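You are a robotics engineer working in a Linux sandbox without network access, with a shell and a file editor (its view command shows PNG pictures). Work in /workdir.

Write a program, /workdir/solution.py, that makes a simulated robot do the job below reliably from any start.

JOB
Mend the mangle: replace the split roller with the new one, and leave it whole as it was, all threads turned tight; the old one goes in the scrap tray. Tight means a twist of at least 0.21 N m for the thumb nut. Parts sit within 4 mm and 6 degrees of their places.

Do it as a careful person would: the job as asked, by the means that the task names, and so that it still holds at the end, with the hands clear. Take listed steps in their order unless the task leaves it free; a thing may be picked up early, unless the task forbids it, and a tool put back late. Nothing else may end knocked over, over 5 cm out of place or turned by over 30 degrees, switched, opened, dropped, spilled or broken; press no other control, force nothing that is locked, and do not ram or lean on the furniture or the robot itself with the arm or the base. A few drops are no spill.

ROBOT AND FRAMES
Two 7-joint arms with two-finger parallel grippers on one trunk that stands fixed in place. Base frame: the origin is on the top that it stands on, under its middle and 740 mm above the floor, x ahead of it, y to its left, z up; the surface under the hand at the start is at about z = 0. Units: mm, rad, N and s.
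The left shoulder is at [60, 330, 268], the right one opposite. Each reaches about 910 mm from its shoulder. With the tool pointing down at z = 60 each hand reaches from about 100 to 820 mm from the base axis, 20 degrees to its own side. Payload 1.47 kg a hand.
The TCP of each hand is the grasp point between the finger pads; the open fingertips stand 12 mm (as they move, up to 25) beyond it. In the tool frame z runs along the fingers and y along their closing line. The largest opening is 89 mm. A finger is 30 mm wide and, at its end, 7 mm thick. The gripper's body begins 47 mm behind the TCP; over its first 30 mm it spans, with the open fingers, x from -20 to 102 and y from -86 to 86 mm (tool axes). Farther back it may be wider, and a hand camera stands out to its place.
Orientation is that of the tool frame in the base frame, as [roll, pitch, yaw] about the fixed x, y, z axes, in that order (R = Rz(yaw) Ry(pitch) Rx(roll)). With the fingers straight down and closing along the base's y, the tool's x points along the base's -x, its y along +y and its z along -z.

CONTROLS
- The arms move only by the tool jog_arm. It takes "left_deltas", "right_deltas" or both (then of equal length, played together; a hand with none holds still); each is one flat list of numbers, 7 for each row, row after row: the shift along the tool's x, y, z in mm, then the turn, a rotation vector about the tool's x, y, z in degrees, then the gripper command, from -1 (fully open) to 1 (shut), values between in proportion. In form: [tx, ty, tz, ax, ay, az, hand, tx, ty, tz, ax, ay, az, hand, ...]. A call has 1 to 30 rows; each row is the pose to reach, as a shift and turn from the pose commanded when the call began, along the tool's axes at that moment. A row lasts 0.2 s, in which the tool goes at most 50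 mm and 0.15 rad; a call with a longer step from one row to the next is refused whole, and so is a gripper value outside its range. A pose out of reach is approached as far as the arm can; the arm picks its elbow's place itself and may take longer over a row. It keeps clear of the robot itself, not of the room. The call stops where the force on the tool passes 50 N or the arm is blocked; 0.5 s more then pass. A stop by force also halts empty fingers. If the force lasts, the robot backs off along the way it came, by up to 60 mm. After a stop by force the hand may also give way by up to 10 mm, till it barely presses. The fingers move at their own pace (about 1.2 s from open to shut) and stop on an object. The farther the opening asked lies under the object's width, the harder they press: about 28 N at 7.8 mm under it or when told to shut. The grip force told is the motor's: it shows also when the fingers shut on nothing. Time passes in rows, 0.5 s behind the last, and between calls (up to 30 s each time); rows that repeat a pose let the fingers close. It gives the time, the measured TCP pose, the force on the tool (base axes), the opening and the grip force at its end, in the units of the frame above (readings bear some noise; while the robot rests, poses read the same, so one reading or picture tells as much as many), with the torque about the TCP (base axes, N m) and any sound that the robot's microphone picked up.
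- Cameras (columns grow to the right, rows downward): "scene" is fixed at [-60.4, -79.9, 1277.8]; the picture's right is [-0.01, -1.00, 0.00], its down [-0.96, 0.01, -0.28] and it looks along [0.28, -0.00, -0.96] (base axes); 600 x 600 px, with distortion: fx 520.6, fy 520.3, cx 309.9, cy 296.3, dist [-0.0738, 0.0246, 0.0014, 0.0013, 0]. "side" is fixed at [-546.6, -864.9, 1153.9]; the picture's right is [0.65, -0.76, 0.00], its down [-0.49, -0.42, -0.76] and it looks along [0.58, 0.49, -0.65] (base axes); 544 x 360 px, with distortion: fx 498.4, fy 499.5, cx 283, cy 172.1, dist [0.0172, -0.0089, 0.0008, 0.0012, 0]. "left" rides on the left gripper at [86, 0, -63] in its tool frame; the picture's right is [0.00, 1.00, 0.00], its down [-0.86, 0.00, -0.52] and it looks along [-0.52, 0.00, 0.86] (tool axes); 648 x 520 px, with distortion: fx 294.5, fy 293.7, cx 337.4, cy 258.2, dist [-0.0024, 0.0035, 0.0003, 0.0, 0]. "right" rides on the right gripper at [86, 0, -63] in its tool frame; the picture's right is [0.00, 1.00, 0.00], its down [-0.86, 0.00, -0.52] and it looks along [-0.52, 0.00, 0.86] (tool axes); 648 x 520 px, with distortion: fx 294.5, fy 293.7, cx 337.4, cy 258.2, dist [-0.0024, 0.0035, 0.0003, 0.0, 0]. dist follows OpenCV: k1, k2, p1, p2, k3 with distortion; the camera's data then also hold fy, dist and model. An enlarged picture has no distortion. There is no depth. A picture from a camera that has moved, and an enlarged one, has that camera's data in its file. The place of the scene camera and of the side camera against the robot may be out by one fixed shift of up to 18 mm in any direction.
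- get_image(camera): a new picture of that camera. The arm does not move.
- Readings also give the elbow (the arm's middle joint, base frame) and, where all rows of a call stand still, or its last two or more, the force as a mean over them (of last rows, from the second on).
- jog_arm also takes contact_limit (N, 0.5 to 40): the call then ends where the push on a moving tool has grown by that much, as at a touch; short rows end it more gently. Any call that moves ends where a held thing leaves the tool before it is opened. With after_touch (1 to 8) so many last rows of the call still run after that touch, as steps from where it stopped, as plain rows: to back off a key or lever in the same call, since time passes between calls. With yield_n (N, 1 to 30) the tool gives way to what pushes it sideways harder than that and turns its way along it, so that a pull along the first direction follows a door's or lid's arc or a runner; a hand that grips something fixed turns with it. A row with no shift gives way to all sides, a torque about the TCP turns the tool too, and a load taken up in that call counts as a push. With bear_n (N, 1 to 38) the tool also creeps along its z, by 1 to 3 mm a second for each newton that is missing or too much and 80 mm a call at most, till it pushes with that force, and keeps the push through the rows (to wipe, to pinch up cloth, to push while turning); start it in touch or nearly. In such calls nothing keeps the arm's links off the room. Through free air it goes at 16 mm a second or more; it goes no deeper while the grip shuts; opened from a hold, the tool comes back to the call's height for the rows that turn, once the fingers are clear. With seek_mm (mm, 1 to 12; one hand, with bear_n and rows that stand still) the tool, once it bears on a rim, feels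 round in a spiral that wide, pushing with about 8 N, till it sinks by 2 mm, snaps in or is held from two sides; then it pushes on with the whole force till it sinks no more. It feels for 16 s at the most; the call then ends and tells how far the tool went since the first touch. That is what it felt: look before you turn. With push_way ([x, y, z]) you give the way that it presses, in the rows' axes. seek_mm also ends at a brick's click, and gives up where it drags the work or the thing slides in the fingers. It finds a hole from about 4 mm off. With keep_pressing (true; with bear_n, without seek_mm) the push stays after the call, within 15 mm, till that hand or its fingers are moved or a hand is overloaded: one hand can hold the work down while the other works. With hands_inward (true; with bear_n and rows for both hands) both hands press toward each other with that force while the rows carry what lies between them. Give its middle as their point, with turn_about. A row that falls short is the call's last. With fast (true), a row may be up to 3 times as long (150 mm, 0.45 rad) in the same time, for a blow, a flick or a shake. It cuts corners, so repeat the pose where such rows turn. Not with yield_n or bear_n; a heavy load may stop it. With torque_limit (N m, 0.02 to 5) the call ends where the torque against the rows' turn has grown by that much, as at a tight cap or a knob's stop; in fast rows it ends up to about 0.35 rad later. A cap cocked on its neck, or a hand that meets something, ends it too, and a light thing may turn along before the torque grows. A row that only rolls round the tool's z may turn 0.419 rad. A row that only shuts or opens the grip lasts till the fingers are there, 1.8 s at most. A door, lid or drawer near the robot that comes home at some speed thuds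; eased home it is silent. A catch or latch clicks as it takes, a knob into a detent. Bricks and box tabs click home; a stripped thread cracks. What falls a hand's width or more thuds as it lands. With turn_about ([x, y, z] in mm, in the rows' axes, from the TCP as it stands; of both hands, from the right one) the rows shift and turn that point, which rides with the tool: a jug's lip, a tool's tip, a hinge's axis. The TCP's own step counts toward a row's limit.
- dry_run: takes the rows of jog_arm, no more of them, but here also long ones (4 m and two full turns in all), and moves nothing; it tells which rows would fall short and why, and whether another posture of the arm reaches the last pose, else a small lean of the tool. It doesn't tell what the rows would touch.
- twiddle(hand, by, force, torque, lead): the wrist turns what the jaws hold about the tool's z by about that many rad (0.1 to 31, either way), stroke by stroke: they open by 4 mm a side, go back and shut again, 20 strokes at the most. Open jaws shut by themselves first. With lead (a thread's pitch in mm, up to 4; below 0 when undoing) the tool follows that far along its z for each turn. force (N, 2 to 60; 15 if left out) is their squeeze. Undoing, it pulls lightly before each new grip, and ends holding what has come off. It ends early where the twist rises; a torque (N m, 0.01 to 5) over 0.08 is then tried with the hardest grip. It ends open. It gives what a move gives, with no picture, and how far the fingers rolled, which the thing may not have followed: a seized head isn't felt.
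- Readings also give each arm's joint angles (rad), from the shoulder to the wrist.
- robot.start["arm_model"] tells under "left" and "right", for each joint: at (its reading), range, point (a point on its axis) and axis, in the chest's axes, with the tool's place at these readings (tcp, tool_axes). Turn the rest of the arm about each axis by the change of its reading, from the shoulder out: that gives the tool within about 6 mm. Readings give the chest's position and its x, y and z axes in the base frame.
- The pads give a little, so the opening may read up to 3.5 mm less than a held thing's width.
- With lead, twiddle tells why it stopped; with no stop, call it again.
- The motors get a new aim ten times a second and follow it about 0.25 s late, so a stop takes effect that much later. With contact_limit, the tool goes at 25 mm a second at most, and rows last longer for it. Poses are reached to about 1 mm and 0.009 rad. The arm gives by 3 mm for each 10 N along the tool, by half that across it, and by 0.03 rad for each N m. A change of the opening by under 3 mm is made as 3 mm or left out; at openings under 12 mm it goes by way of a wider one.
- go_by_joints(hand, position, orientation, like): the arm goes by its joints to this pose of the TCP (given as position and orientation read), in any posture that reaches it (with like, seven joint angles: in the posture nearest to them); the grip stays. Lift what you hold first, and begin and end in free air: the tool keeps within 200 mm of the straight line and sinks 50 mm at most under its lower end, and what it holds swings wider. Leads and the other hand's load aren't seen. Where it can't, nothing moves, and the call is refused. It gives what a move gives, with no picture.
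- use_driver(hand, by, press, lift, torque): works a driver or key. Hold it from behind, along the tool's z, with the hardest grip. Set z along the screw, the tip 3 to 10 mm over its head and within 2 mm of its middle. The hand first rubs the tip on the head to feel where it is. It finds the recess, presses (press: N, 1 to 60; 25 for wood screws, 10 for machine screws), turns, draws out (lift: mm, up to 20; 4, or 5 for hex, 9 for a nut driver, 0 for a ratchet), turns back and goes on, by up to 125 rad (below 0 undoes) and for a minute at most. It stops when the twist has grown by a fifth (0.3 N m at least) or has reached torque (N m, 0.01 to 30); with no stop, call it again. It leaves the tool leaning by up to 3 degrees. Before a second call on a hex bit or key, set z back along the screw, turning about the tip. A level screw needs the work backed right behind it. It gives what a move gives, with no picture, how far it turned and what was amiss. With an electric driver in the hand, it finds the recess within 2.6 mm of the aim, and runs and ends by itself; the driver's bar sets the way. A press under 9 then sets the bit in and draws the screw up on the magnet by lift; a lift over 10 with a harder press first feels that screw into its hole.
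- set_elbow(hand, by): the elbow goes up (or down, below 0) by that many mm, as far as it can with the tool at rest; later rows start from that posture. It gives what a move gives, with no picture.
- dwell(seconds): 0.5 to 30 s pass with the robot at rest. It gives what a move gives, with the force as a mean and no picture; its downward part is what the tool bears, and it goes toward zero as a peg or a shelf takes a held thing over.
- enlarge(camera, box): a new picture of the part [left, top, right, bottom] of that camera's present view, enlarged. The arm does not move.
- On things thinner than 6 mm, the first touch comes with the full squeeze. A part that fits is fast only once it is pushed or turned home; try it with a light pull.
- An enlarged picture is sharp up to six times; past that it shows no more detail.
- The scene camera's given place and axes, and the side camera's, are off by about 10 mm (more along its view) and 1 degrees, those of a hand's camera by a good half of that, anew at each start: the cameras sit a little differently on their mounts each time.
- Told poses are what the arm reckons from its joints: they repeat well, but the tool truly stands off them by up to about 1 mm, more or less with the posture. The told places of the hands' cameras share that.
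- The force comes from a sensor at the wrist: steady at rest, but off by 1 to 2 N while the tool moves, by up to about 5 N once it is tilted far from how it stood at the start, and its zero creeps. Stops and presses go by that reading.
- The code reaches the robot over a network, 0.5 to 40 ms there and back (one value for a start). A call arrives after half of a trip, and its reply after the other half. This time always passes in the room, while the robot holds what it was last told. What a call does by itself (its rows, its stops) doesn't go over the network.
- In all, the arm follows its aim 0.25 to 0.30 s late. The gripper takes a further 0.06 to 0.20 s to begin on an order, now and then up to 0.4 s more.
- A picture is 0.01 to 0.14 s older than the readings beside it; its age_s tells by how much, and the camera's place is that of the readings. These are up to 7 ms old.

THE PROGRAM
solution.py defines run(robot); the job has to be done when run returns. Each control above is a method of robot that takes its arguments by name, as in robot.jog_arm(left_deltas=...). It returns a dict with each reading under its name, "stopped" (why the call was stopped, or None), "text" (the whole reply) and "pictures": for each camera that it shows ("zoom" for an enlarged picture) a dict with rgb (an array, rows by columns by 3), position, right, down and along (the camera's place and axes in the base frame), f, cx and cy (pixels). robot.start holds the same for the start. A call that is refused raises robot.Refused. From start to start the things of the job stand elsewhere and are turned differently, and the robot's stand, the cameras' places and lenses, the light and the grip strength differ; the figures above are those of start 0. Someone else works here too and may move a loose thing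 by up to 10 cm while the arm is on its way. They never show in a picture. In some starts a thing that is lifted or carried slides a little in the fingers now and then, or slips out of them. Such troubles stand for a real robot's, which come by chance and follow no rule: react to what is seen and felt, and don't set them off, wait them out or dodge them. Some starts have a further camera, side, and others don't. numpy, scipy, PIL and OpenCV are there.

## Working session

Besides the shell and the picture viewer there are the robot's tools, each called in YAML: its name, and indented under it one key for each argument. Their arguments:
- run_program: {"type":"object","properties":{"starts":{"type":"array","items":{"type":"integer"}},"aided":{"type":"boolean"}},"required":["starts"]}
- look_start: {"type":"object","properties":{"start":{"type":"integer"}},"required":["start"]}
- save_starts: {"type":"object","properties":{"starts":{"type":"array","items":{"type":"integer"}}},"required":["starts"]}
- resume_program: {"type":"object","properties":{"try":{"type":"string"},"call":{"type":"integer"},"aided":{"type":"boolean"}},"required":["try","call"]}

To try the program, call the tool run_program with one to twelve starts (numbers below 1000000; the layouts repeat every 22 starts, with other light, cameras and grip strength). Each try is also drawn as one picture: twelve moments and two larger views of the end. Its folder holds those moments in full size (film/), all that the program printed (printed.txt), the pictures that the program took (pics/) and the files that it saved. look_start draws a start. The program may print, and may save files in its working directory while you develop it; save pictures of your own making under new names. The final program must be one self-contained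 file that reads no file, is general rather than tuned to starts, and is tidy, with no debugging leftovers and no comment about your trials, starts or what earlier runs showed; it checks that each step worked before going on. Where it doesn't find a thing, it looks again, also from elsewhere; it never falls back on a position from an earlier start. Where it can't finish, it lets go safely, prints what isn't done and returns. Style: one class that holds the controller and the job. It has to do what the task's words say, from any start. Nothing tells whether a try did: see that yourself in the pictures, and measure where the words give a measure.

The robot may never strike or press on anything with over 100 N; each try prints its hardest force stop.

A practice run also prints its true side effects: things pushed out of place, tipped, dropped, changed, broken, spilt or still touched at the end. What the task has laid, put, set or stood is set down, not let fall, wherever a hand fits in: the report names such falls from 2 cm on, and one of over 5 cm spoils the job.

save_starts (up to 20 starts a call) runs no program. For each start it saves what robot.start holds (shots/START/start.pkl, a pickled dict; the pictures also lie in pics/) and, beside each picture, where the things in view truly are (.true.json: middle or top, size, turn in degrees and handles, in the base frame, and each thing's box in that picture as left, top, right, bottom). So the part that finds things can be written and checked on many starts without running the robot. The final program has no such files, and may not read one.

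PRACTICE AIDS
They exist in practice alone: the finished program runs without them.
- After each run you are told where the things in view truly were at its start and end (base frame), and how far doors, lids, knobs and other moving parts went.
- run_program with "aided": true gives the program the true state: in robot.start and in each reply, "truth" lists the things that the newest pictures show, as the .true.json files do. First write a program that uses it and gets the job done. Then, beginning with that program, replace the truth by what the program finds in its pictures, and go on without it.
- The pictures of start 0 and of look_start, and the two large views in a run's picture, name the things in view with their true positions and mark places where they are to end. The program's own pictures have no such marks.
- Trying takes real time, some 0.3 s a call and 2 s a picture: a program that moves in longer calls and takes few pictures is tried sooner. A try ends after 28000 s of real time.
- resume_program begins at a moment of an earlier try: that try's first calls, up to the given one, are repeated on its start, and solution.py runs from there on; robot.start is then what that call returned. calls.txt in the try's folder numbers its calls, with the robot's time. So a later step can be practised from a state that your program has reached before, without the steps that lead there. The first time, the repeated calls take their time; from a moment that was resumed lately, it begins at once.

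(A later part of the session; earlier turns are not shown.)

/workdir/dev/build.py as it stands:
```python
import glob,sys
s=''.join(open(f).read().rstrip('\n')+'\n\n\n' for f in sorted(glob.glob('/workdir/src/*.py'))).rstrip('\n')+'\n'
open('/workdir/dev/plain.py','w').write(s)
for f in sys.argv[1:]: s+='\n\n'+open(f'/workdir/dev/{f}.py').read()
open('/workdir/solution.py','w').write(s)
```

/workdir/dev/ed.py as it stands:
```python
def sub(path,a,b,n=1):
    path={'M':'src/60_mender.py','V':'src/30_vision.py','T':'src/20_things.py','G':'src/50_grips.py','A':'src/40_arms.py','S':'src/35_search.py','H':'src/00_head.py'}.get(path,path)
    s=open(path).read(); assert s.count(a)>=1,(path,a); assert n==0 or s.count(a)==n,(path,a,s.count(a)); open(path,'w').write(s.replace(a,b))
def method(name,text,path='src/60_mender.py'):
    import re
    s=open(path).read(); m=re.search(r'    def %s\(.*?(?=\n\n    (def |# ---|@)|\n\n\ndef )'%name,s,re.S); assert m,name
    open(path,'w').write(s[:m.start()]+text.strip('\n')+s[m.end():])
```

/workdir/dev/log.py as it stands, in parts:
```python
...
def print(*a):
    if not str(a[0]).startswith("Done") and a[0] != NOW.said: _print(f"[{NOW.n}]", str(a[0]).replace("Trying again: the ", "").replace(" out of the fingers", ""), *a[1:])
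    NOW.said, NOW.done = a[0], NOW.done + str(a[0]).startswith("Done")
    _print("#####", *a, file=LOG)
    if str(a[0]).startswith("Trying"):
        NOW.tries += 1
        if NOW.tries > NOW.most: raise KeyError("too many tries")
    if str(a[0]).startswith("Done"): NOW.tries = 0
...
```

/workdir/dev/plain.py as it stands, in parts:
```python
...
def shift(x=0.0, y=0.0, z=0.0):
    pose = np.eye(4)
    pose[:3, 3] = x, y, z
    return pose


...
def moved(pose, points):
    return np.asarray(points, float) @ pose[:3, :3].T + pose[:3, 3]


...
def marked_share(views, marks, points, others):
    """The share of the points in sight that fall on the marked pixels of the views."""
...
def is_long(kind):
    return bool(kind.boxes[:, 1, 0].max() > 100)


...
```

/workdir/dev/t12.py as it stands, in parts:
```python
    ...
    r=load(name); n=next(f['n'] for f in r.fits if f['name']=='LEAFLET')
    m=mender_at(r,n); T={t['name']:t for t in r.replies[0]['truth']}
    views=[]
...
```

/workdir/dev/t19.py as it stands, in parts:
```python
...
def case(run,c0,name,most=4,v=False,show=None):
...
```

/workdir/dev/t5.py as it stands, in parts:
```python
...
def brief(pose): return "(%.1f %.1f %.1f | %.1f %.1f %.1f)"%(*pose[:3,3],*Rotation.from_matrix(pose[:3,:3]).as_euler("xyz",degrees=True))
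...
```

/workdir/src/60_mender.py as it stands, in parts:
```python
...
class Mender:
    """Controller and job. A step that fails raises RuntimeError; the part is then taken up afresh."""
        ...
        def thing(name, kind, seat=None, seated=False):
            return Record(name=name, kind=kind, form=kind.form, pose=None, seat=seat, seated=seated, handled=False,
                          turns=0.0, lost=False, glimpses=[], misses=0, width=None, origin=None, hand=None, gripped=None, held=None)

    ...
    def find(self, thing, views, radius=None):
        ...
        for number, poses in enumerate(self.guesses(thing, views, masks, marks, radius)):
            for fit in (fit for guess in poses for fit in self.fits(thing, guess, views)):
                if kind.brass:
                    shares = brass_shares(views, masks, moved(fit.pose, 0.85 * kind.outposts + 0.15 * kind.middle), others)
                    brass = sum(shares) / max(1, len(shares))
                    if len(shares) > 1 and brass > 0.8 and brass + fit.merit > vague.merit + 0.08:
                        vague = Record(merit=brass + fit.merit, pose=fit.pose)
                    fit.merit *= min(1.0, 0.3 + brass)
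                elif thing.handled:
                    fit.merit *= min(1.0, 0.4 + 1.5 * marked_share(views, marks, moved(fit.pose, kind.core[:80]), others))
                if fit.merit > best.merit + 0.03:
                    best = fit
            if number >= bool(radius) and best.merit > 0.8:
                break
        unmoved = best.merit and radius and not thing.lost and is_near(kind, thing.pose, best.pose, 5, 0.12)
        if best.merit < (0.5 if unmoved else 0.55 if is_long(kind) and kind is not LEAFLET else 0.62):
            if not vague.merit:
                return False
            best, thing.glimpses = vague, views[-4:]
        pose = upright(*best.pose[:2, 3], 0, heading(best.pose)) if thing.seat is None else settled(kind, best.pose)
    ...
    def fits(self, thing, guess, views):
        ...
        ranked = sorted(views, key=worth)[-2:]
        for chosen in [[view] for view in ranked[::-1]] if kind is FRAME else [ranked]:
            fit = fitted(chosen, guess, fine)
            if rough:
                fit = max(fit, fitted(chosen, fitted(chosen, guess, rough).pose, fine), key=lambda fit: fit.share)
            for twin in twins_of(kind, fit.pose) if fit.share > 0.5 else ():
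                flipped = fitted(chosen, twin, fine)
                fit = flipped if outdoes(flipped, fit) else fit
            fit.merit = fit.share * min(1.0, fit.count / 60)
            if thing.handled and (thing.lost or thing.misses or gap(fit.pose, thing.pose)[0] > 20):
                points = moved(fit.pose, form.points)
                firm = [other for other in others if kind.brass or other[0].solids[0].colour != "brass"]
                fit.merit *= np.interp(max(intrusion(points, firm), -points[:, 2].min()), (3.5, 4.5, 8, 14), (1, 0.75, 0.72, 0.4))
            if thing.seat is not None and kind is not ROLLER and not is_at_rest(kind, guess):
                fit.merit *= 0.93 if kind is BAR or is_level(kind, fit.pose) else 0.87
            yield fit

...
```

```bash
cd /workdir; sed -n 255,276p src/60_mender.py; cat src/30_vision.py
```

```text
            print(f"The {hand} arm keeps its posture: {refusal}")
        self.aims[hand] = self.tool(hand)
        self.check_load(hand)
        return True

    def step_aside(self, hand):
        """Take a hand out to its own side, clear of the other one's work."""
        if hand not in self.waiting:
            if not self.go(hand, self.waiting_poses[hand]):
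                raise RuntimeError(f"the {hand} arm finds no way aside")
            self.waiting.add(hand)

    def start_cost(self, hand, goal):
        """About the seconds that a hand needs to get to a pose, with those for the other one to step aside."""
        others_busy = any(other not in self.waiting for other in HANDS if other != hand)
        shunned = sum(30 for who, pose in self.shunned if who == hand and gap(pose, goal)[0] < 40 and gap(pose, goal)[1] < 0.2)
        return travel_time(self.tool(hand), goal) + 4 * others_busy + shunned

    # ------------------------------------------------------------------------------------- looking

    def view(self, hand, reply):
        """The hand camera's picture in a reply, with what of the robot may be in it."""
# --------------------------------------------------------------------------------------------- vision

def camera_of(picture):
    """The told pose of a picture's camera."""
    pose = shift(*picture["position"])
    pose[:3, :3] = Rotation.from_matrix(np.array([picture[axis] for axis in ("right", "down", "along")]).T).as_matrix()
    return pose


def view_of(picture):
    """A picture without distortion."""
    rgb = np.ascontiguousarray(picture["rgb"][:, :, :3], np.uint8)
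    lens = np.array([[picture["f"], 0, picture["cx"]], [0, picture.get("fy", picture["f"]), picture["cy"]], [0, 0, 1.0]])
    if np.any(picture.get("dist", 0)):
        maps = cv2.initUndistortRectifyMap(lens, np.array(picture["dist"], float), None, lens, rgb.shape[1::-1], cv2.CV_32F)
        rgb = cv2.remap(rgb, *maps, cv2.INTER_CUBIC, borderMode=cv2.BORDER_REPLICATE)
    tone = np.sqrt(cv2.GaussianBlur(rgb.astype(np.float32), (0, 0), 0.7) + 12) * 22
    return Record(rgb=rgb, tone=tone, lens=lens, size=np.array(rgb.shape[1::-1]))


def project(view, points):
    """Pixels and depths of points."""
    local = moved(inverse(view.pose), points)
    depth = local[..., 2]
    return local[..., :2] / np.maximum(depth, 1)[..., None] * view.lens[[0, 1], [0, 1]] + view.lens[:2, 2], depth


def in_picture(view, points, border=2):
    pixels, depth = project(view, points)
    return (depth > 20) & (pixels >= border).all(-1) & (pixels <= view.size - 1 - border).all(-1)


def hidden(eye, points, things):
    """Which points are hidden from the eye by things, given as (shape, pose)."""
    covered = np.zeros(len(points), bool)
    for form, pose in things:
        back = inverse(pose)
        start, rays = moved(back, eye), (points - eye) @ back[:3, :3].T
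        lengths = np.linalg.norm(rays, axis=1)
        for body in form.solids:
            offset = body.middle - start
            near = np.flatnonzero(~covered & (offset @ offset - (rays @ offset / lengths) ** 2 < body.radius ** 2))
            if len(near):
                speed = rays[near] @ body.planes[:, :3].T
                speed[np.abs(speed) < 1e-9] = 1e-9
                cross = -(body.planes[:, :3] @ start + body.planes[:, 3]) / speed
                enter = np.where(speed < 0, cross, 0).max(1)
                leave = np.minimum(np.where(speed > 0, cross, 1).min(1), 1)
                covered[near[(leave - enter) * lengths[near] > 0.6]] = True
    return covered


def behind_robot(view, points):
    rays, centres = points - view.pose[:3, 3], view.balls.centres - view.pose[:3, 3]
    lengths = np.linalg.norm(rays, axis=1, keepdims=True)
    along = np.clip(rays @ centres.T / lengths, 0, lengths)
    return ((centres ** 2).sum(1) - 2 * along * (rays @ centres.T) / lengths + along ** 2 < view.balls.radii ** 2).any(1)


def visible_edges(view, form, pose, others=()):
    """The edge points of a shape that a view shows, and the direction across the edge in the picture."""
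    eye = moved(inverse(pose), view.pose[:3, 3])
    sight = eye - form.points
    facing = np.einsum("nij,nj->ni", form.normals, sight / np.linalg.norm(sight, axis=1)[:, None])
    outline = (facing[:, 0] > 0) != (facing[:, 1] > 0)
    index = np.flatnonzero(outline | form.sharp & (facing.min(1) > 0.1))
    points = moved(pose, form.points[index])
    keep = in_picture(view, points, 4)
    index, points = index[keep], points[keep]
    keep = ~hidden(view.pose[:3, 3], points, [(form, pose), *others, *view.covers]) & ~behind_robot(view, points)
    index, points = index[keep], points[keep]
    pixels = project(view, points)[0]
    along = project(view, points + 0.1 * form.tangents[index] @ pose[:3, :3].T)[0] - pixels
    along /= np.linalg.norm(along, axis=1)[:, None] + 1e-12
    return Record(index=index, points=points, pixels=pixels, along=along, across=along[:, ::-1] * [1, -1],
                  outline=outline[index])


def edge_profiles(view, edges, reach):
    """Strength of the change of colour across each edge point, at offsets from -reach to reach pixels."""
    steps = np.arange(-reach - 1, reach + 2)
    line = edges.pixels[:, None] + edges.across[:, None] * steps[None, :, None]
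    colours = sum(cv2.remap(view.tone, (line + edges.along[:, None] * side).astype(np.float32), None, cv2.INTER_LINEAR,
                            borderMode=cv2.BORDER_REPLICATE) for side in (-2, -1, 0, 1, 2)) / 5
    return np.linalg.norm(colours[:, 2:] - colours[:, :-2], axis=2) / 2


def edge_peaks(profiles):
    """Offsets and strengths of the three strongest edges in each profile."""
    left, middle, right = profiles[:, :-2], profiles[:, 1:-1], profiles[:, 2:]
    peaks = np.where((middle > left) & (middle >= right), middle, 0)
    offsets = np.arange(peaks.shape[1]) - peaks.shape[1] // 2 + 0.5 * (left - right) / np.minimum(left + right - 2 * middle, -1e-6)
    best = np.argsort(-peaks, axis=1)[:, :3]
    return np.take_along_axis(offsets, best, 1), np.take_along_axis(peaks, best, 1)


def edge_slopes(view, edges, pivot):
    """How many pixels each edge point moves across its edge for a small shift and turn in the pivot's axes."""
    local = moved(inverse(view.pose), edges.points)
    focal = view.lens[[0, 1], [0, 1]] * edges.across / local[:, 2:]
    slope = np.c_[focal, -(focal * local[:, :2]).sum(1) / local[:, 2]] @ view.pose[:3, :3].T @ pivot[:3, :3]
    return np.c_[slope, np.cross(moved(inverse(pivot), edges.points), slope)]


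def sweep_edges(views, form, pose, pivot, spread, others):
    """The shift and turn within about the spread that lays most edge points on edges of the pictures."""
    tables = []
    for view in views:
        edges = visible_edges(view, form, pose, others)
        if len(edges.index) >= 8:
            slopes = edge_slopes(view, edges, pivot) * spread
            reach = int(np.clip(2 * np.median(np.linalg.norm(slopes, axis=1)) + 3, 4, 70))
            strength = edge_profiles(view, edges, reach)
            strength = strength / (strength + 0.5 * strength.max(1, keepdims=True) + 6) * (0.5 + edges.outline[:, None])
            every = 1 + len(slopes) // 300
            tables.append((slopes[::every], strength[::every].astype(np.float32), reach))
    random = np.random.default_rng(0)
    best = np.zeros((1, 6))
    for scale, count in ((0.8, 3000), (0.35, 1500), (0.15, 1000), (0.06, 600)) if tables else ():
        tries = np.r_[best, best[random.integers(len(best), size=count)] + random.normal(size=(count, 6)) * scale]
        score = -0.004 * (tries ** 2).sum(1)
        for slopes, strength, reach in tables:
            soft = cv2.GaussianBlur(strength, (0, 1), max(0.5, 0.16 * scale * reach))
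            soft -= soft.mean(1, keepdims=True)
            soft[:, [0, -1]] = 0
            columns = np.clip(np.rint(tries @ slopes.T).astype(int) + reach, 0, 2 * reach)
            score += soft[np.arange(len(slopes)), columns].mean(1) / len(tables)
        best = tries[np.argsort(-score)[:max(1, count // 100)]]
    return best[0] * spread


def fit_pose(views, form, pose, spread, pivot=None, others=(), sweep=True):
    """Lay a shape on the edges in the views. The spread tells how far the pose may be off, as a shift along and a
    turn about the axes of the pivot. Gives the pose, the share of the outline that lies on edges, how many points
    of the outline are in sight, and the information matrix of the fit."""
    pivot = shift(*pose[:3, 3]) if pivot is None else pivot
    spread = np.asarray(spread, float) + 1e-6
    inner = inverse(pivot) @ pose
    six = sweep_edges(views, form, pose, pivot, spread, others) if sweep else np.zeros(6)
    fit = Record(pose=pose, share=0.0, count=0, information=np.eye(6) * 1e-9, places=np.zeros((0, 3)), hits=np.zeros(0))
    for width in (3.0, 2.0, 1.2, 0.8, 0.8):
        pose = pivot @ pose_of(six) @ inner
        rows = []
        for number, view in enumerate(views):
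            edges = visible_edges(view, form, pose, others)
            if len(edges.index):
                rows.append((edge_slopes(view, edges, pivot @ shift(*six[:3])), edges.outline,
                             np.c_[edges.pixels, np.full(len(edges.index), 100 * number)],
                             *edge_peaks(edge_profiles(view, edges, int(2.5 * width) + 2))))
        if not rows:
            return fit
        slopes, outline, places, offsets, strengths = (np.concatenate(column) for column in zip(*rows))
        trust = np.clip((strengths - 2) / 8, 0, 1) * np.sqrt(strengths / (strengths.max(1, keepdims=True) + 1e-6))
        step = np.zeros(6)
        for _ in range(4):
            weights = trust * np.exp(-0.5 * ((offsets - (slopes @ step)[:, None]) / width) ** 2)
            pick = weights.argmax(1)[:, None]
            miss = np.take_along_axis(offsets, pick, 1)[:, 0]
            weight = np.take_along_axis(weights, pick, 1)[:, 0] * np.where(outline, 1.0, 0.4)
            information = slopes.T @ (slopes * weight[:, None]) * 0.5
            step = np.linalg.solve(information + np.diag(spread ** -2.0), slopes.T @ (weight * miss) * 0.5 - six / spread ** 2)
        six = six_of(shift(*(six + step)[:3]) @ turn(*step[3:]) @ turn(*six[3:]))
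        hits = ((np.abs(offsets - (slopes @ step)[:, None]) < 1.0) & (strengths > 4)).any(1)
        fit = Record(pose=pivot @ pose_of(six) @ inner, share=hits[outline].sum() / max(1, outline.sum()),
                     count=int(outline.sum()), information=information, places=places, hits=hits)
    return fit


def outdoes(fit, rival):
    """Whether a fit is better than a rival, judged only by the edge points in which the two differ."""
    apart = np.linalg.norm(fit.places[:, None] - rival.places, axis=2) > 2.5
    own, other = fit.hits[apart.all(1)], rival.hits[apart.all(0)]
    return own.sum() / (len(own) + 4) > other.sum() / (len(other) + 4) + 0.05
```

```bash
cd /workdir; python3 dev/build.py >/dev/null; cat > /tmp/c1.py <<'E'
import sys,warnings; warnings.simplefilter('ignore'); sys.path.insert(0,'/workdir/dev')
from t19 import *
ms=P.marked_share
def g(*a):
    v=ms(*a); print('   marked %.2f'%v, brief(P.shift(*a[2].mean(0)))); return v
P.marked_share=g
f=P.Mender.fits
def h(self,*a):
    for x in f(self,*a):
        print('  fit',brief(x.pose),'%.2f %.2f'%(x.share,x.merit),x.count); yield x
P.Mender.fits=h
case('020_start113',108,'leaf spring',most=3)
E
python3 /tmp/c1.py
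```

```text
  fit (190.4 3.9 0.0 | 0.0 0.0 81.8) 0.00 0.00 0
   marked 1.00 (189.8 0.9 12.8 | 0.0 0.0 0.0)
  fit (80.4 211.9 0.0 | 0.0 0.0 0.0) 0.00 0.00 0
   marked 1.00 (77.3 212.1 12.8 | 0.0 0.0 0.0)
  fit (170.4 211.9 0.0 | 0.0 0.0 0.0) 0.00 0.00 0
   marked 1.00 (167.3 212.1 12.8 | 0.0 0.0 0.0)
  fit (260.4 211.9 0.0 | 0.0 0.0 0.0) 0.00 0.00 0
   marked 1.00 (257.3 212.1 12.8 | 0.0 0.0 0.0)
  fit (247.9 36.6 7.5 | 90.0 0.0 -101.9) 0.49 0.36 69
   marked 0.00 (236.0 42.3 7.7 | 0.0 0.0 0.0)
  fit (80.4 205.9 7.5 | 90.0 0.0 -180.0) 0.00 0.00 0
   marked 1.00 (83.5 218.7 7.7 | 0.0 0.0 0.0)
  fit (179.9 124.9 7.5 | 90.0 -0.0 169.6) 0.21 0.15 139
   marked 0.04 (185.2 136.9 7.7 | 0.0 0.0 0.0)
  fit (254.4 205.9 22.5 | 180.0 0.0 0.0) 0.00 0.00 0
   marked 1.00 (251.3 205.7 9.7 | 0.0 0.0 0.0)
  fit (80.4 211.9 22.5 | 180.0 0.0 0.0) 0.00 0.00 0
   marked 1.00 (77.3 211.7 9.7 | 0.0 0.0 0.0)
  fit (153.9 21.2 22.5 | 180.0 -0.0 -98.5) 0.73 0.53 86
   marked 0.00 (154.2 24.3 9.7 | 0.0 0.0 0.0)
  fit (80.4 211.9 10.0 | 0.0 0.0 0.0) 0.00 0.00 0
   marked 1.00 (77.3 212.1 22.8 | 0.0 0.0 0.0)
  fit (170.4 211.9 10.0 | 0.0 0.0 0.0) 0.00 0.00 0
   marked 1.00 (167.3 212.1 22.8 | 0.0 0.0 0.0)
  fit (271.7 42.9 15.7 | 89.1 0.2 -102.1) 0.31 0.26 160
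   marked 0.00 (259.9 48.6 16.1 | 0.0 0.0 0.0)
  fit (80.4 205.9 17.5 | 90.0 0.0 -180.0) 0.00 0.00 0
   marked 1.00 (83.5 218.7 17.7 | 0.0 0.0 0.0)
  fit (254.4 205.9 32.5 | 180.0 0.0 0.0) 0.00 0.00 0
   marked 1.00 (251.3 205.7 19.7 | 0.0 0.0 0.0)
  fit (80.4 211.9 32.5 | 180.0 0.0 0.0) 0.00 0.00 0
   marked 1.00 (77.3 211.7 19.7 | 0.0 0.0 0.0)
  fit (189.5 0.8 172.0 | -5.0 0.5 81.5) 0.84 0.78 232
   marked 0.01 (187.8 -1.9 184.7 | 0.0 0.0 0.0)
  fit (198.3 9.7 178.5 | 84.6 -1.4 80.5) 0.39 0.27 231
   marked 0.00 (210.3 4.5 179.8 | 0.0 0.0 0.0)
  fit (189.3 3.3 180.8 | 178.9 1.6 81.4) 0.99 0.92 228
   marked 0.05 (189.2 -0.2 168.2 | 0.0 0.0 0.0)
  fit (189.3 -2.3 165.2 | -4.4 1.1 81.4) 0.83 0.77 210
   marked 0.00 (187.8 -4.9 178.0 | 0.0 0.0 0.0)
  fit (193.7 5.4 180.3 | 87.7 0.4 82.3) 0.37 0.34 227
   marked 0.08 (205.9 0.6 181.0 | 0.0 0.0 0.0)
  fit (189.4 3.1 180.0 | 179.0 2.2 81.3) 0.99 0.92 226
   marked 0.05 (189.2 -0.5 167.4 | 0.0 0.0 0.0)
  fit (190.4 3.9 0.0 | 0.0 0.0 81.8) 0.00 0.00 0
   marked 1.00 (189.8 0.9 12.8 | 0.0 0.0 0.0)
  fit (251.1 -3.2 -0.0 | -0.0 0.0 82.5) 0.60 0.44 200
   marked 0.00 (250.6 -6.2 12.8 | 0.0 0.0 0.0)
  fit (126.3 8.8 -0.0 | 0.0 0.0 81.5) 0.51 0.38 201
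   marked 0.00 (125.7 5.7 12.8 | 0.0 0.0 0.0)
  fit (80.4 211.9 0.0 | 0.0 0.0 0.0) 0.00 0.00 0
   marked 1.00 (77.3 212.1 12.8 | 0.0 0.0 0.0)
  fit (217.4 42.2 7.5 | 90.0 0.0 90.2) 0.53 0.39 100
   marked 0.00 (230.1 39.1 7.7 | 0.0 0.0 0.0)
  fit (135.7 39.6 7.5 | 90.0 0.0 87.8) 0.36 0.27 208
   marked 0.00 (148.4 36.0 7.7 | 0.0 0.0 0.0)
  fit (234.0 147.1 7.5 | 90.0 -0.0 -6.2) 0.20 0.14 179
   marked 0.00 (229.5 134.7 7.7 | 0.0 0.0 0.0)
  fit (229.6 10.3 22.5 | 180.0 -0.0 81.4) 0.87 0.63 134
   marked 0.50 (229.3 7.3 9.7 | 0.0 0.0 0.0)
  fit (254.4 205.9 22.5 | 180.0 0.0 0.0) 0.00 0.00 0
   marked 1.00 (251.3 205.7 9.7 | 0.0 0.0 0.0)
  fit (153.0 21.4 22.5 | -180.0 0.0 81.6) 0.68 0.49 161
   marked 0.00 (152.7 18.3 9.7 | 0.0 0.0 0.0)
  fit (229.7 10.2 16.3 | -7.7 0.1 81.5) 0.82 0.52 211
   marked 0.00 (227.4 7.5 28.9 | 0.0 0.0 0.0)
  fit (140.6 11.7 27.6 | 6.5 0.7 81.5) 0.41 0.26 455
   marked 0.00 (141.4 8.6 40.3 | 0.0 0.0 0.0)
  fit (238.4 38.7 15.6 | 88.7 0.0 91.6) 0.42 0.28 242
   marked 0.00 (251.2 36.0 16.0 | 0.0 0.0 0.0)
  fit (119.1 55.0 19.0 | 93.0 0.0 83.8) 0.40 0.37 357
   marked 0.00 (131.4 50.5 18.5 | 0.0 0.0 0.0)
  fit (223.3 -13.6 38.7 | 173.7 -0.2 81.6) 0.86 0.54 196
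   marked 0.00 (224.4 -16.8 26.0 | 0.0 0.0 0.0)
  fit (254.4 205.9 32.5 | 180.0 0.0 0.0) 0.00 0.00 0
   marked 1.00 (251.3 205.7 19.7 | 0.0 0.0 0.0)
  fit (189.3 0.1 158.1 | -1.2 -3.3 81.5) 0.76 0.71 413
   marked 0.00 (188.4 -3.6 170.6 | 0.0 0.0 0.0)
  fit (193.1 -16.5 149.5 | 78.8 -6.9 81.0) 0.36 0.23 357
   marked 0.03 (204.9 -21.8 151.7 | 0.0 0.0 0.0)
  fit (189.5 3.2 181.2 | 179.7 1.6 81.5) 0.96 0.89 450
   marked 0.05 (189.2 -0.2 168.5 | 0.0 0.0 0.0)
  fit (189.5 -0.0 157.7 | -1.8 -2.8 81.5) 0.76 0.71 413
   marked 0.00 (188.3 -3.6 170.3 | 0.0 0.0 0.0)
  fit (192.9 -2.1 179.5 | 88.1 0.1 82.4) 0.33 0.31 429
   marked 0.04 (205.1 -6.8 180.1 | 0.0 0.0 0.0)
  fit (189.5 3.1 181.1 | 179.7 1.6 81.5) 0.96 0.89 455
   marked 0.05 (189.2 -0.3 168.4 | 0.0 0.0 0.0)
  fit (162.3 -176.2 110.0 | 3.5 48.8 -98.5) 0.83 0.72 60
   marked 0.40 (160.5 -183.6 120.7 | 0.0 0.0 0.0)
  fit (163.4 -199.0 95.0 | 2.3 47.6 -95.4) 0.86 0.52 42
   marked 0.00 (162.3 -206.2 105.9 | 0.0 0.0 0.0)
  fit (162.2 -190.4 90.5 | 6.2 46.6 -97.5) 0.79 0.55 48
   marked 1.00 (160.1 -197.3 101.5 | 0.0 0.0 0.0)
  fit (163.0 -185.9 98.0 | -1.5 40.0 -97.4) 0.75 0.43 40
   marked 1.00 (162.7 -191.7 109.8 | 0.0 0.0 0.0)
113 108 leaf spring 2 views True (162.3 -176.2 110.0 | 3.5 48.8 -98.5) mid [ 160. -184.  117.] rest False vague False truth ([190.0, 4.0, 170.0], -98.0) 7.7s
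```

```bash
cd /workdir; sed -i "s/^case('020_start113',108,'leaf spring',most=3)/case('036_start143',170,'leaf spring',most=10)/" /tmp/c1.py; python3 /tmp/c1.py | grep -A1 -E "fit.*\) 0\.[7-9]|fit.*\) 1\.0|views" | grep -v '^--' | head -90
```

```text
  fit (284.5 -131.8 11.2 | -5.8 0.0 32.1) 0.87 0.19 15
   marked 1.00 (281.1 -132.2 23.9 | 0.0 0.0 0.0)
  fit (125.7 73.2 73.0 | -46.6 39.7 134.9) 0.79 0.36 73
   marked 0.11 (116.8 68.8 81.6 | 0.0 0.0 0.0)
  fit (125.6 72.3 73.7 | -46.5 40.9 133.5) 0.96 0.38 71
   marked 0.11 (116.5 68.3 82.2 | 0.0 0.0 0.0)
  fit (139.5 77.2 65.9 | -49.1 39.6 135.7) 0.90 0.16 31
   marked 0.00 (130.6 72.2 74.2 | 0.0 0.0 0.0)
  fit (126.3 77.9 69.2 | -54.1 39.0 135.7) 0.88 0.29 57
   marked 0.04 (117.4 72.0 76.9 | 0.0 0.0 0.0)
  fit (527.9 225.5 7.5 | 90.0 0.0 -41.0) 0.80 0.24 25
   marked 0.00 (517.2 217.9 7.7 | 0.0 0.0 0.0)
  fit (254.2 41.7 91.8 | 8.2 45.9 30.7) 0.88 0.76 494
   marked 0.38 (261.0 43.8 102.8 | 0.0 0.0 0.0)
143 170 leaf spring 4 views True (254.2 41.7 92.6 | 8.2 45.9 30.7) mid [262.  44. 100.] rest False vague False truth ([262.0, 45.0, 100.0], -149.0) 9.0s
```

```bash
cd /workdir; python3 - <<'E'
import sys; sys.path.insert(0,'dev')
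from ed import *
sub('M',"""                elif thing.handled:
                    fit.merit *= min(1.0, 0.4 + 1.5 * marked_share(views, marks, moved(fit.pose, kind.core[:80]), others))
""","""                elif thing.handled:
                    marked = marked_share(views, marks, moved(fit.pose, kind.core[:80]), others)
                    fit.merit *= min(1.0, 0.4 + 1.5 * marked + 6 * max(0.0, fit.merit - 0.8))
""")
sub('M',"""            fit.merit = fit.share * min(1.0, fit.count / 60)
""","""            fit.merit = fit.share * min(1.0, fit.count / (140 if is_long(kind) and abs(guess[2, 0]) > 0.12 else 60))
""")
E
python3 dev/build.py; (python3 dev/t19.py > /tmp/t19.txt 2>&1 &) ; ls runs | tail -30 | tr '\n' ' '; python3 dev/t12.py 020_start112 020_start113 020_start114 020_start115 033_start136 033_start138 033_start142 033_start146; sleep 45; cat /tmp/t19.txt
```

```text
022_start131 022_start132 022_start133 022_start134 022_start135 023_start133 024_start128 025_start135 026_start124 027_start128 028_start135 029_start127 030_start130 031_start129 032_start126 033_start136 033_start137 033_start138 033_start139 033_start140 033_start141 033_start142 033_start143 033_start144 033_start145 033_start146 033_start147 034_start147 035_start137 036_start143 112 leaflet [ 616. -300.] 0.89/0.64 tray [-0.3  2. ] 0.94/0.00 new [ 0.1  0.3 -0.3] 0.89/0.25 rest [ 348. -253.] 0.71/0.00 6s close [-0.8 -1.6] 0.66/0.57
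113 leaflet [ 566. -350.] 0.90/0.63 tray [ 1.6 -0.2] 0.99/0.26 new [ 0.7 -3.4 -3.5] 0.77/0.34 rest [ 299. -303.] 0.67/0.00 6s
114 leaflet [ 566. -348.] 0.80/0.74 tray [0.5 1.2] 0.94/0.33 new [0.1 1.4 0.4] 0.86/0.28 rest [ 299. -302.] 0.71/0.00 7s close [0.3 0.5] 0.85/0.71
115 leaflet [ 566. -451.] 0.65/0.41 tray [0.1 1.2] 0.90/0.37 new False 0.00/0.54 6s close [-1.1 -0. ] 0.73/0.31
136 leaflet [ 565. -351.] 0.84/0.59 tray [-0.3  1.1] 0.98/0.00 new [-2.5  2.9  3.1] 0.74/0.25 rest [ 299. -302.] 0.73/0.00 6sTraceback (most recent call last):
  File "/workdir/dev/t12.py", line 22, in <module>
    ok=m.find(m.tray,views); out+=f" tray {ok and (m.tray.pose[:2,3]-T['scrap']['top'][:2]).round(1)} {tops(m.tray.pose)}"
                                                                     ~^^^^^^^^^
KeyError: 'scrap'
```

```bash
cd /workdir; grep -n "find new\|find scrap\|find leaflet\|find roller" runs/020_start115/log.txt | head; sed -i "s/T={t\['name'\]:t for t in r.replies\[0\]\['truth'\]}/T={t['name']:t for rp in r.replies[:n+2][::-1] for t in rp.get('truth',[])}/" dev/t12.py; python3 dev/t12.py 033_start138 033_start142 033_start146 033_start139 033_start145; cat /tmp/t19.txt
```

```text
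58:      find leaflet True None [28, 31, 34] (565.5 -451.4 0.0 | 0.0 0.0 -91.0) was None shares [0.65, 0.64, 0.63]
59:      find scrap tray True None [28, 31, 34] (317.0 307.2 0.0 | 0.0 0.0 163.5) was None shares [0.9, 0.89]
60:      find new roller False None [28, 31, 34]  was None shares [0.54, 0.29, 0.27]
66:      find new roller False None [31, 34, 38]  was None shares [0.53, 0.3, 0.27]
73:      find new roller True None [34, 38, 43] (216.0 -432.3 29.4 | 0.0 -0.6 84.0) was None shares [0.78, 0.3, 0.27]
74:      find roller rest False 200 [28, 31, 34]  was (216.0 -432.3 0.0 | 0.0 0.0 84.0) shares [0.47, 0.46, 0.41]
271:      find scrap tray True 150 [184] (315.9 306.0 0.0 | 0.0 0.0 163.4) was (317.0 307.2 0.0 | 0.0 0.0 163.5) shares [0.73, 0.72, 0.69]
284:      find new roller True 150 [192] (215.6 -435.2 30.1 | 0.0 -4.3 83.5) was (216.0 -432.3 29.4 | 0.0 -0.6 84.0) shares [0.84]
296:      find new roller True 150 [201] (215.5 -435.5 30.1 | 0.0 -4.2 83.4) was (215.6 -435.2 30.1 | 0.0 -4.3 83.5) shares [0.84, 0.79]
138 leaflet [906. 314.] 0.99/0.39 tray [1.3 1.7] 0.82/0.00 new [18.  -6.7 -1.5] 0.65/0.58 rest [844.  49.] 0.67/0.57 6s close [-1.4 -0.7] 0.95/0.00
142 leaflet [904. 315.] 0.80/0.60 tray [ 2.3 -2.5] 0.94/0.36 new [ 2.2 -1.1 -1.6] 0.77/0.33 rest [818. -61.] 0.76/0.00 6s close [-5.5  1.1] 0.86/0.43
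146 leaflet [ 566. -452.] 1.00/0.63 tray [1.4 1.3] 0.95/0.23 new [-0.5 -0.3 -2. ] 0.85/0.17 rest [ 297. -399.] 0.78/0.00 5s close [-6.7 -0.2] 0.71/0.56
139 leaflet [ 565. -550.] 0.97/0.54 tray [-2.4 -3.8] 0.79/0.24 new [-1.5  1.5  1.3] 0.82/0.32 rest [ 297. -499.] 0.78/0.75 7s close [-0.8 -0.2] 0.66/0.61
145 leaflet [ 616. -302.] 0.88/0.68 tray [1.1 2.4] 1.00/0.31 new [-0.8 -1.2 -2.7] 0.84/0.22 rest [ 347. -251.] 0.74/0.00 7s close [-0.4  0.4] 0.71/0.66
```

```bash
cd /workdir; grep -n "find scrap" runs/033_start142/log.txt runs/033_start146/log.txt | cut -c1-220; sleep 60; cat /tmp/t19.txt
```

```text
runs/033_start142/log.txt:53:      find scrap tray True None [24, 27, 30] (167.3 59.5 0.0 | 0.0 0.0 78.6) was None shares [0.94, 0.93, 0.36]
runs/033_start142/log.txt:295:      find scrap tray True 150 [197, 200] (159.6 63.0 0.0 | 0.0 0.0 79.4) was (167.3 59.5 0.0 | 0.0 0.0 78.6) shares [0.83]
runs/033_start142/log.txt:319:      find scrap tray True 150 [212] (160.5 63.1 0.0 | 0.0 0.0 79.4) was (159.6 63.0 0.0 | 0.0 0.0 79.4) shares [0.93, 0.92, 0.85]
runs/033_start146/log.txt:53:      find scrap tray True None [23, 27, 30] (301.4 368.3 0.0 | 0.0 0.0 174.4) was None shares [0.95, 0.23, 0.22]
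runs/033_start146/log.txt:173:      find scrap tray True 150 [115] (297.8 365.7 0.0 | 0.0 0.0 174.3) was (301.4 368.3 0.0 | 0.0 0.0 174.4) shares [1.0, 0.99, 0.74]
runs/033_start146/log.txt:280:      find scrap tray True 150 [180] (301.3 366.5 0.0 | 0.0 0.0 174.3) was (297.8 365.7 0.0 | 0.0 0.0 174.3) shares [0.63, 0.61, 0.59]
143 170 leaf spring 4 views True (254.2 41.7 92.6 | 8.2 45.9 30.7) mid [262.  44. 100.] rest False vague False truth ([262.0, 45.0, 100.0], -149.0) 14.5s
137 162 split 2 views True (223.5 -6.1 93.6 | 0.0 40.9 64.8) mid [223.  -6.  94.] rest False vague False truth ([225.0, -4.0, 94.0], -115.0) 3.8s
144 179 split 2 views True (374.7 -0.0 87.0 | 0.0 37.1 62.4) mid [375.  -0.  87.] rest False vague False truth ([375.0, -1.0, 86.0], 63.0) 3.5s
143 170 leaf spring 4 views True (254.1 41.8 92.4 | 8.0 45.9 30.6) mid [262.  45. 100.] rest False vague False truth ([262.0, 45.0, 100.0], -149.0) 8.4s
141 481 top bar 1 views True (255.7 9.3 9.7 | 14.8 0.5 99.6) mid [258.  10.  17.] rest False vague False truth ([257.0, 11.0, 17.0], -81.0) 1.2s
141 391 leaf spring 1 views True (322.4 -456.4 7.5 | 90.0 -0.0 -179.5) mid [ 322. -445.    8.] rest True vague False truth ([322.0, -446.0, 8.0], -179.0) 0.7s
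140 202 new 1 views True (339.8 -239.5 28.6 | 0.0 3.8 29.7) mid [ 340. -239.   29.] rest False vague False truth ([339.0, -239.0, 22.0], 29.0) 1.6s
124 161 split 1 views True (376.4 87.4 23.2 | 0.0 -0.7 93.8) mid [376.  87.  23.] rest False vague False truth ([376.0, 85.0, 22.0], -87.0) 0.5s
125 164 second bear 1 views True (336.7 -357.9 14.6 | -123.7 90.0 0.0) mid [ 322. -336.   14.] rest True vague False truth ([322.0, -337.0, 15.0], 135.0) 3.0s
127 135 first bear 2 views True (433.6 264.5 27.6 | 173.6 75.2 -100.6) mid [435. 290.  21.] rest False vague False truth ([435.0, 290.0, 20.0], -92.0) 7.3s
128 140 first bear 1 views True (371.3 178.1 14.9 | -90.0 0.0 -134.9) mid [390. 160.  15.] rest True vague False truth ([390.0, 160.0, 15.0], -135.0) 1.4s
129 310 top bar 1 views True (268.2 -47.2 8.6 | 13.6 -0.3 110.2) mid [270. -47.  16.] rest False vague False truth ([270.0, -46.0, 17.0], -70.0) 2.2s
130 50 first thumb 5 views True (225.2 116.4 217.2 | 1.0 -0.0 -51.6) mid [225. 116. 226.] rest False vague False truth ([224.0, 116.0, 227.0], -28.0) 5.3s
133 120 leaf spring 1 views True (427.8 140.6 7.5 | 90.0 0.0 -99.9) mid [417. 143.   8.] rest True vague False truth ([418.0, 142.0, 8.0], -100.0) 1.0s
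135 163 split 1 views True (362.9 362.0 23.9 | 0.0 1.1 -161.5) mid [363. 362.  24.] rest False vague False truth ([361.0, 360.0, 22.0], 18.0) 0.3s
126 117 leaf spring 1 views True (505.9 -7.4 8.5 | 89.7 1.1 -164.8) mid [503.   3.   9.] rest False vague False truth ([502.0, 2.0, 8.0], 15.0) 2.9s
126 51 first thumb 1 views True (466.4 54.0 0.0 | 0.0 0.0 1.0) mid [466.  54.   8.] rest True vague False truth ([468.0, 52.0, 9.0], 87.0) 0.1s
127 51 first thumb 1 views True (94.7 238.4 2.3 | -11.7 11.7 -0.7) mid [ 96. 240.  10.] rest False vague False truth ([97.0, 241.0, 9.0], 123.0) 1.2s
123 50 first thumb 4 views True (674.3 -170.6 14.9 | -90.0 -69.3 -29.9) mid [ 679. -163.   15.] rest False vague False truth ([678.0, -161.0, 18.0], 151.0) 3.3s
121 169 second bear 2 views True (334.0 -139.6 14.4 | -116.5 -90.0 0.0) mid [ 346. -116.   14.] rest True vague False truth ([346.0, -116.0, 15.0], -116.0) 10.0s
121 200 second bear 1 views True (363.4 -545.3 14.4 | -83.5 -90.0 0.0) mid [ 360. -520.   14.] rest True vague False truth ([360.0, -520.0, 15.0], -83.0) 2.2s
121 274 second bear 1 views True (315.2 -126.6 14.6 | -98.0 90.0 0.0) mid [ 312. -101.   14.] rest True vague False truth ([311.0, -100.0, 15.0], 98.0) 1.8s
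116 307 top bar 1 views True (419.8 188.3 0.0 | 0.0 -0.0 -10.1) mid [420. 188.   8.] rest True vague False truth ([419.0, 188.0, 8.0], -10.0) 0.1s
113 108 leaf spring 1 views True (189.3 3.3 180.8 | 178.9 1.6 81.4) mid [189.   3. 170.] rest False vague False truth ([190.0, 4.0, 170.0], -98.0) 2.4s
130 50 first thumb 5 views True (224.7 116.3 218.3 | -0.6 -0.9 46.5) mid [224. 116. 227.] rest False vague False truth ([224.0, 116.0, 227.0], -28.0) 3.3s
127 135 first bear 1 views True (434.1 266.3 14.6 | -87.7 90.0 0.0) mid [435. 292.  14.] rest True vague False truth ([435.0, 290.0, 20.0], -92.0) 2.0s
128 140 first bear 1 views True (401.9 149.9 0.0 | 0.0 0.0 48.6) mid [402. 150.  26.] rest True vague False truth ([390.0, 160.0, 15.0], -135.0) 3.1s
```

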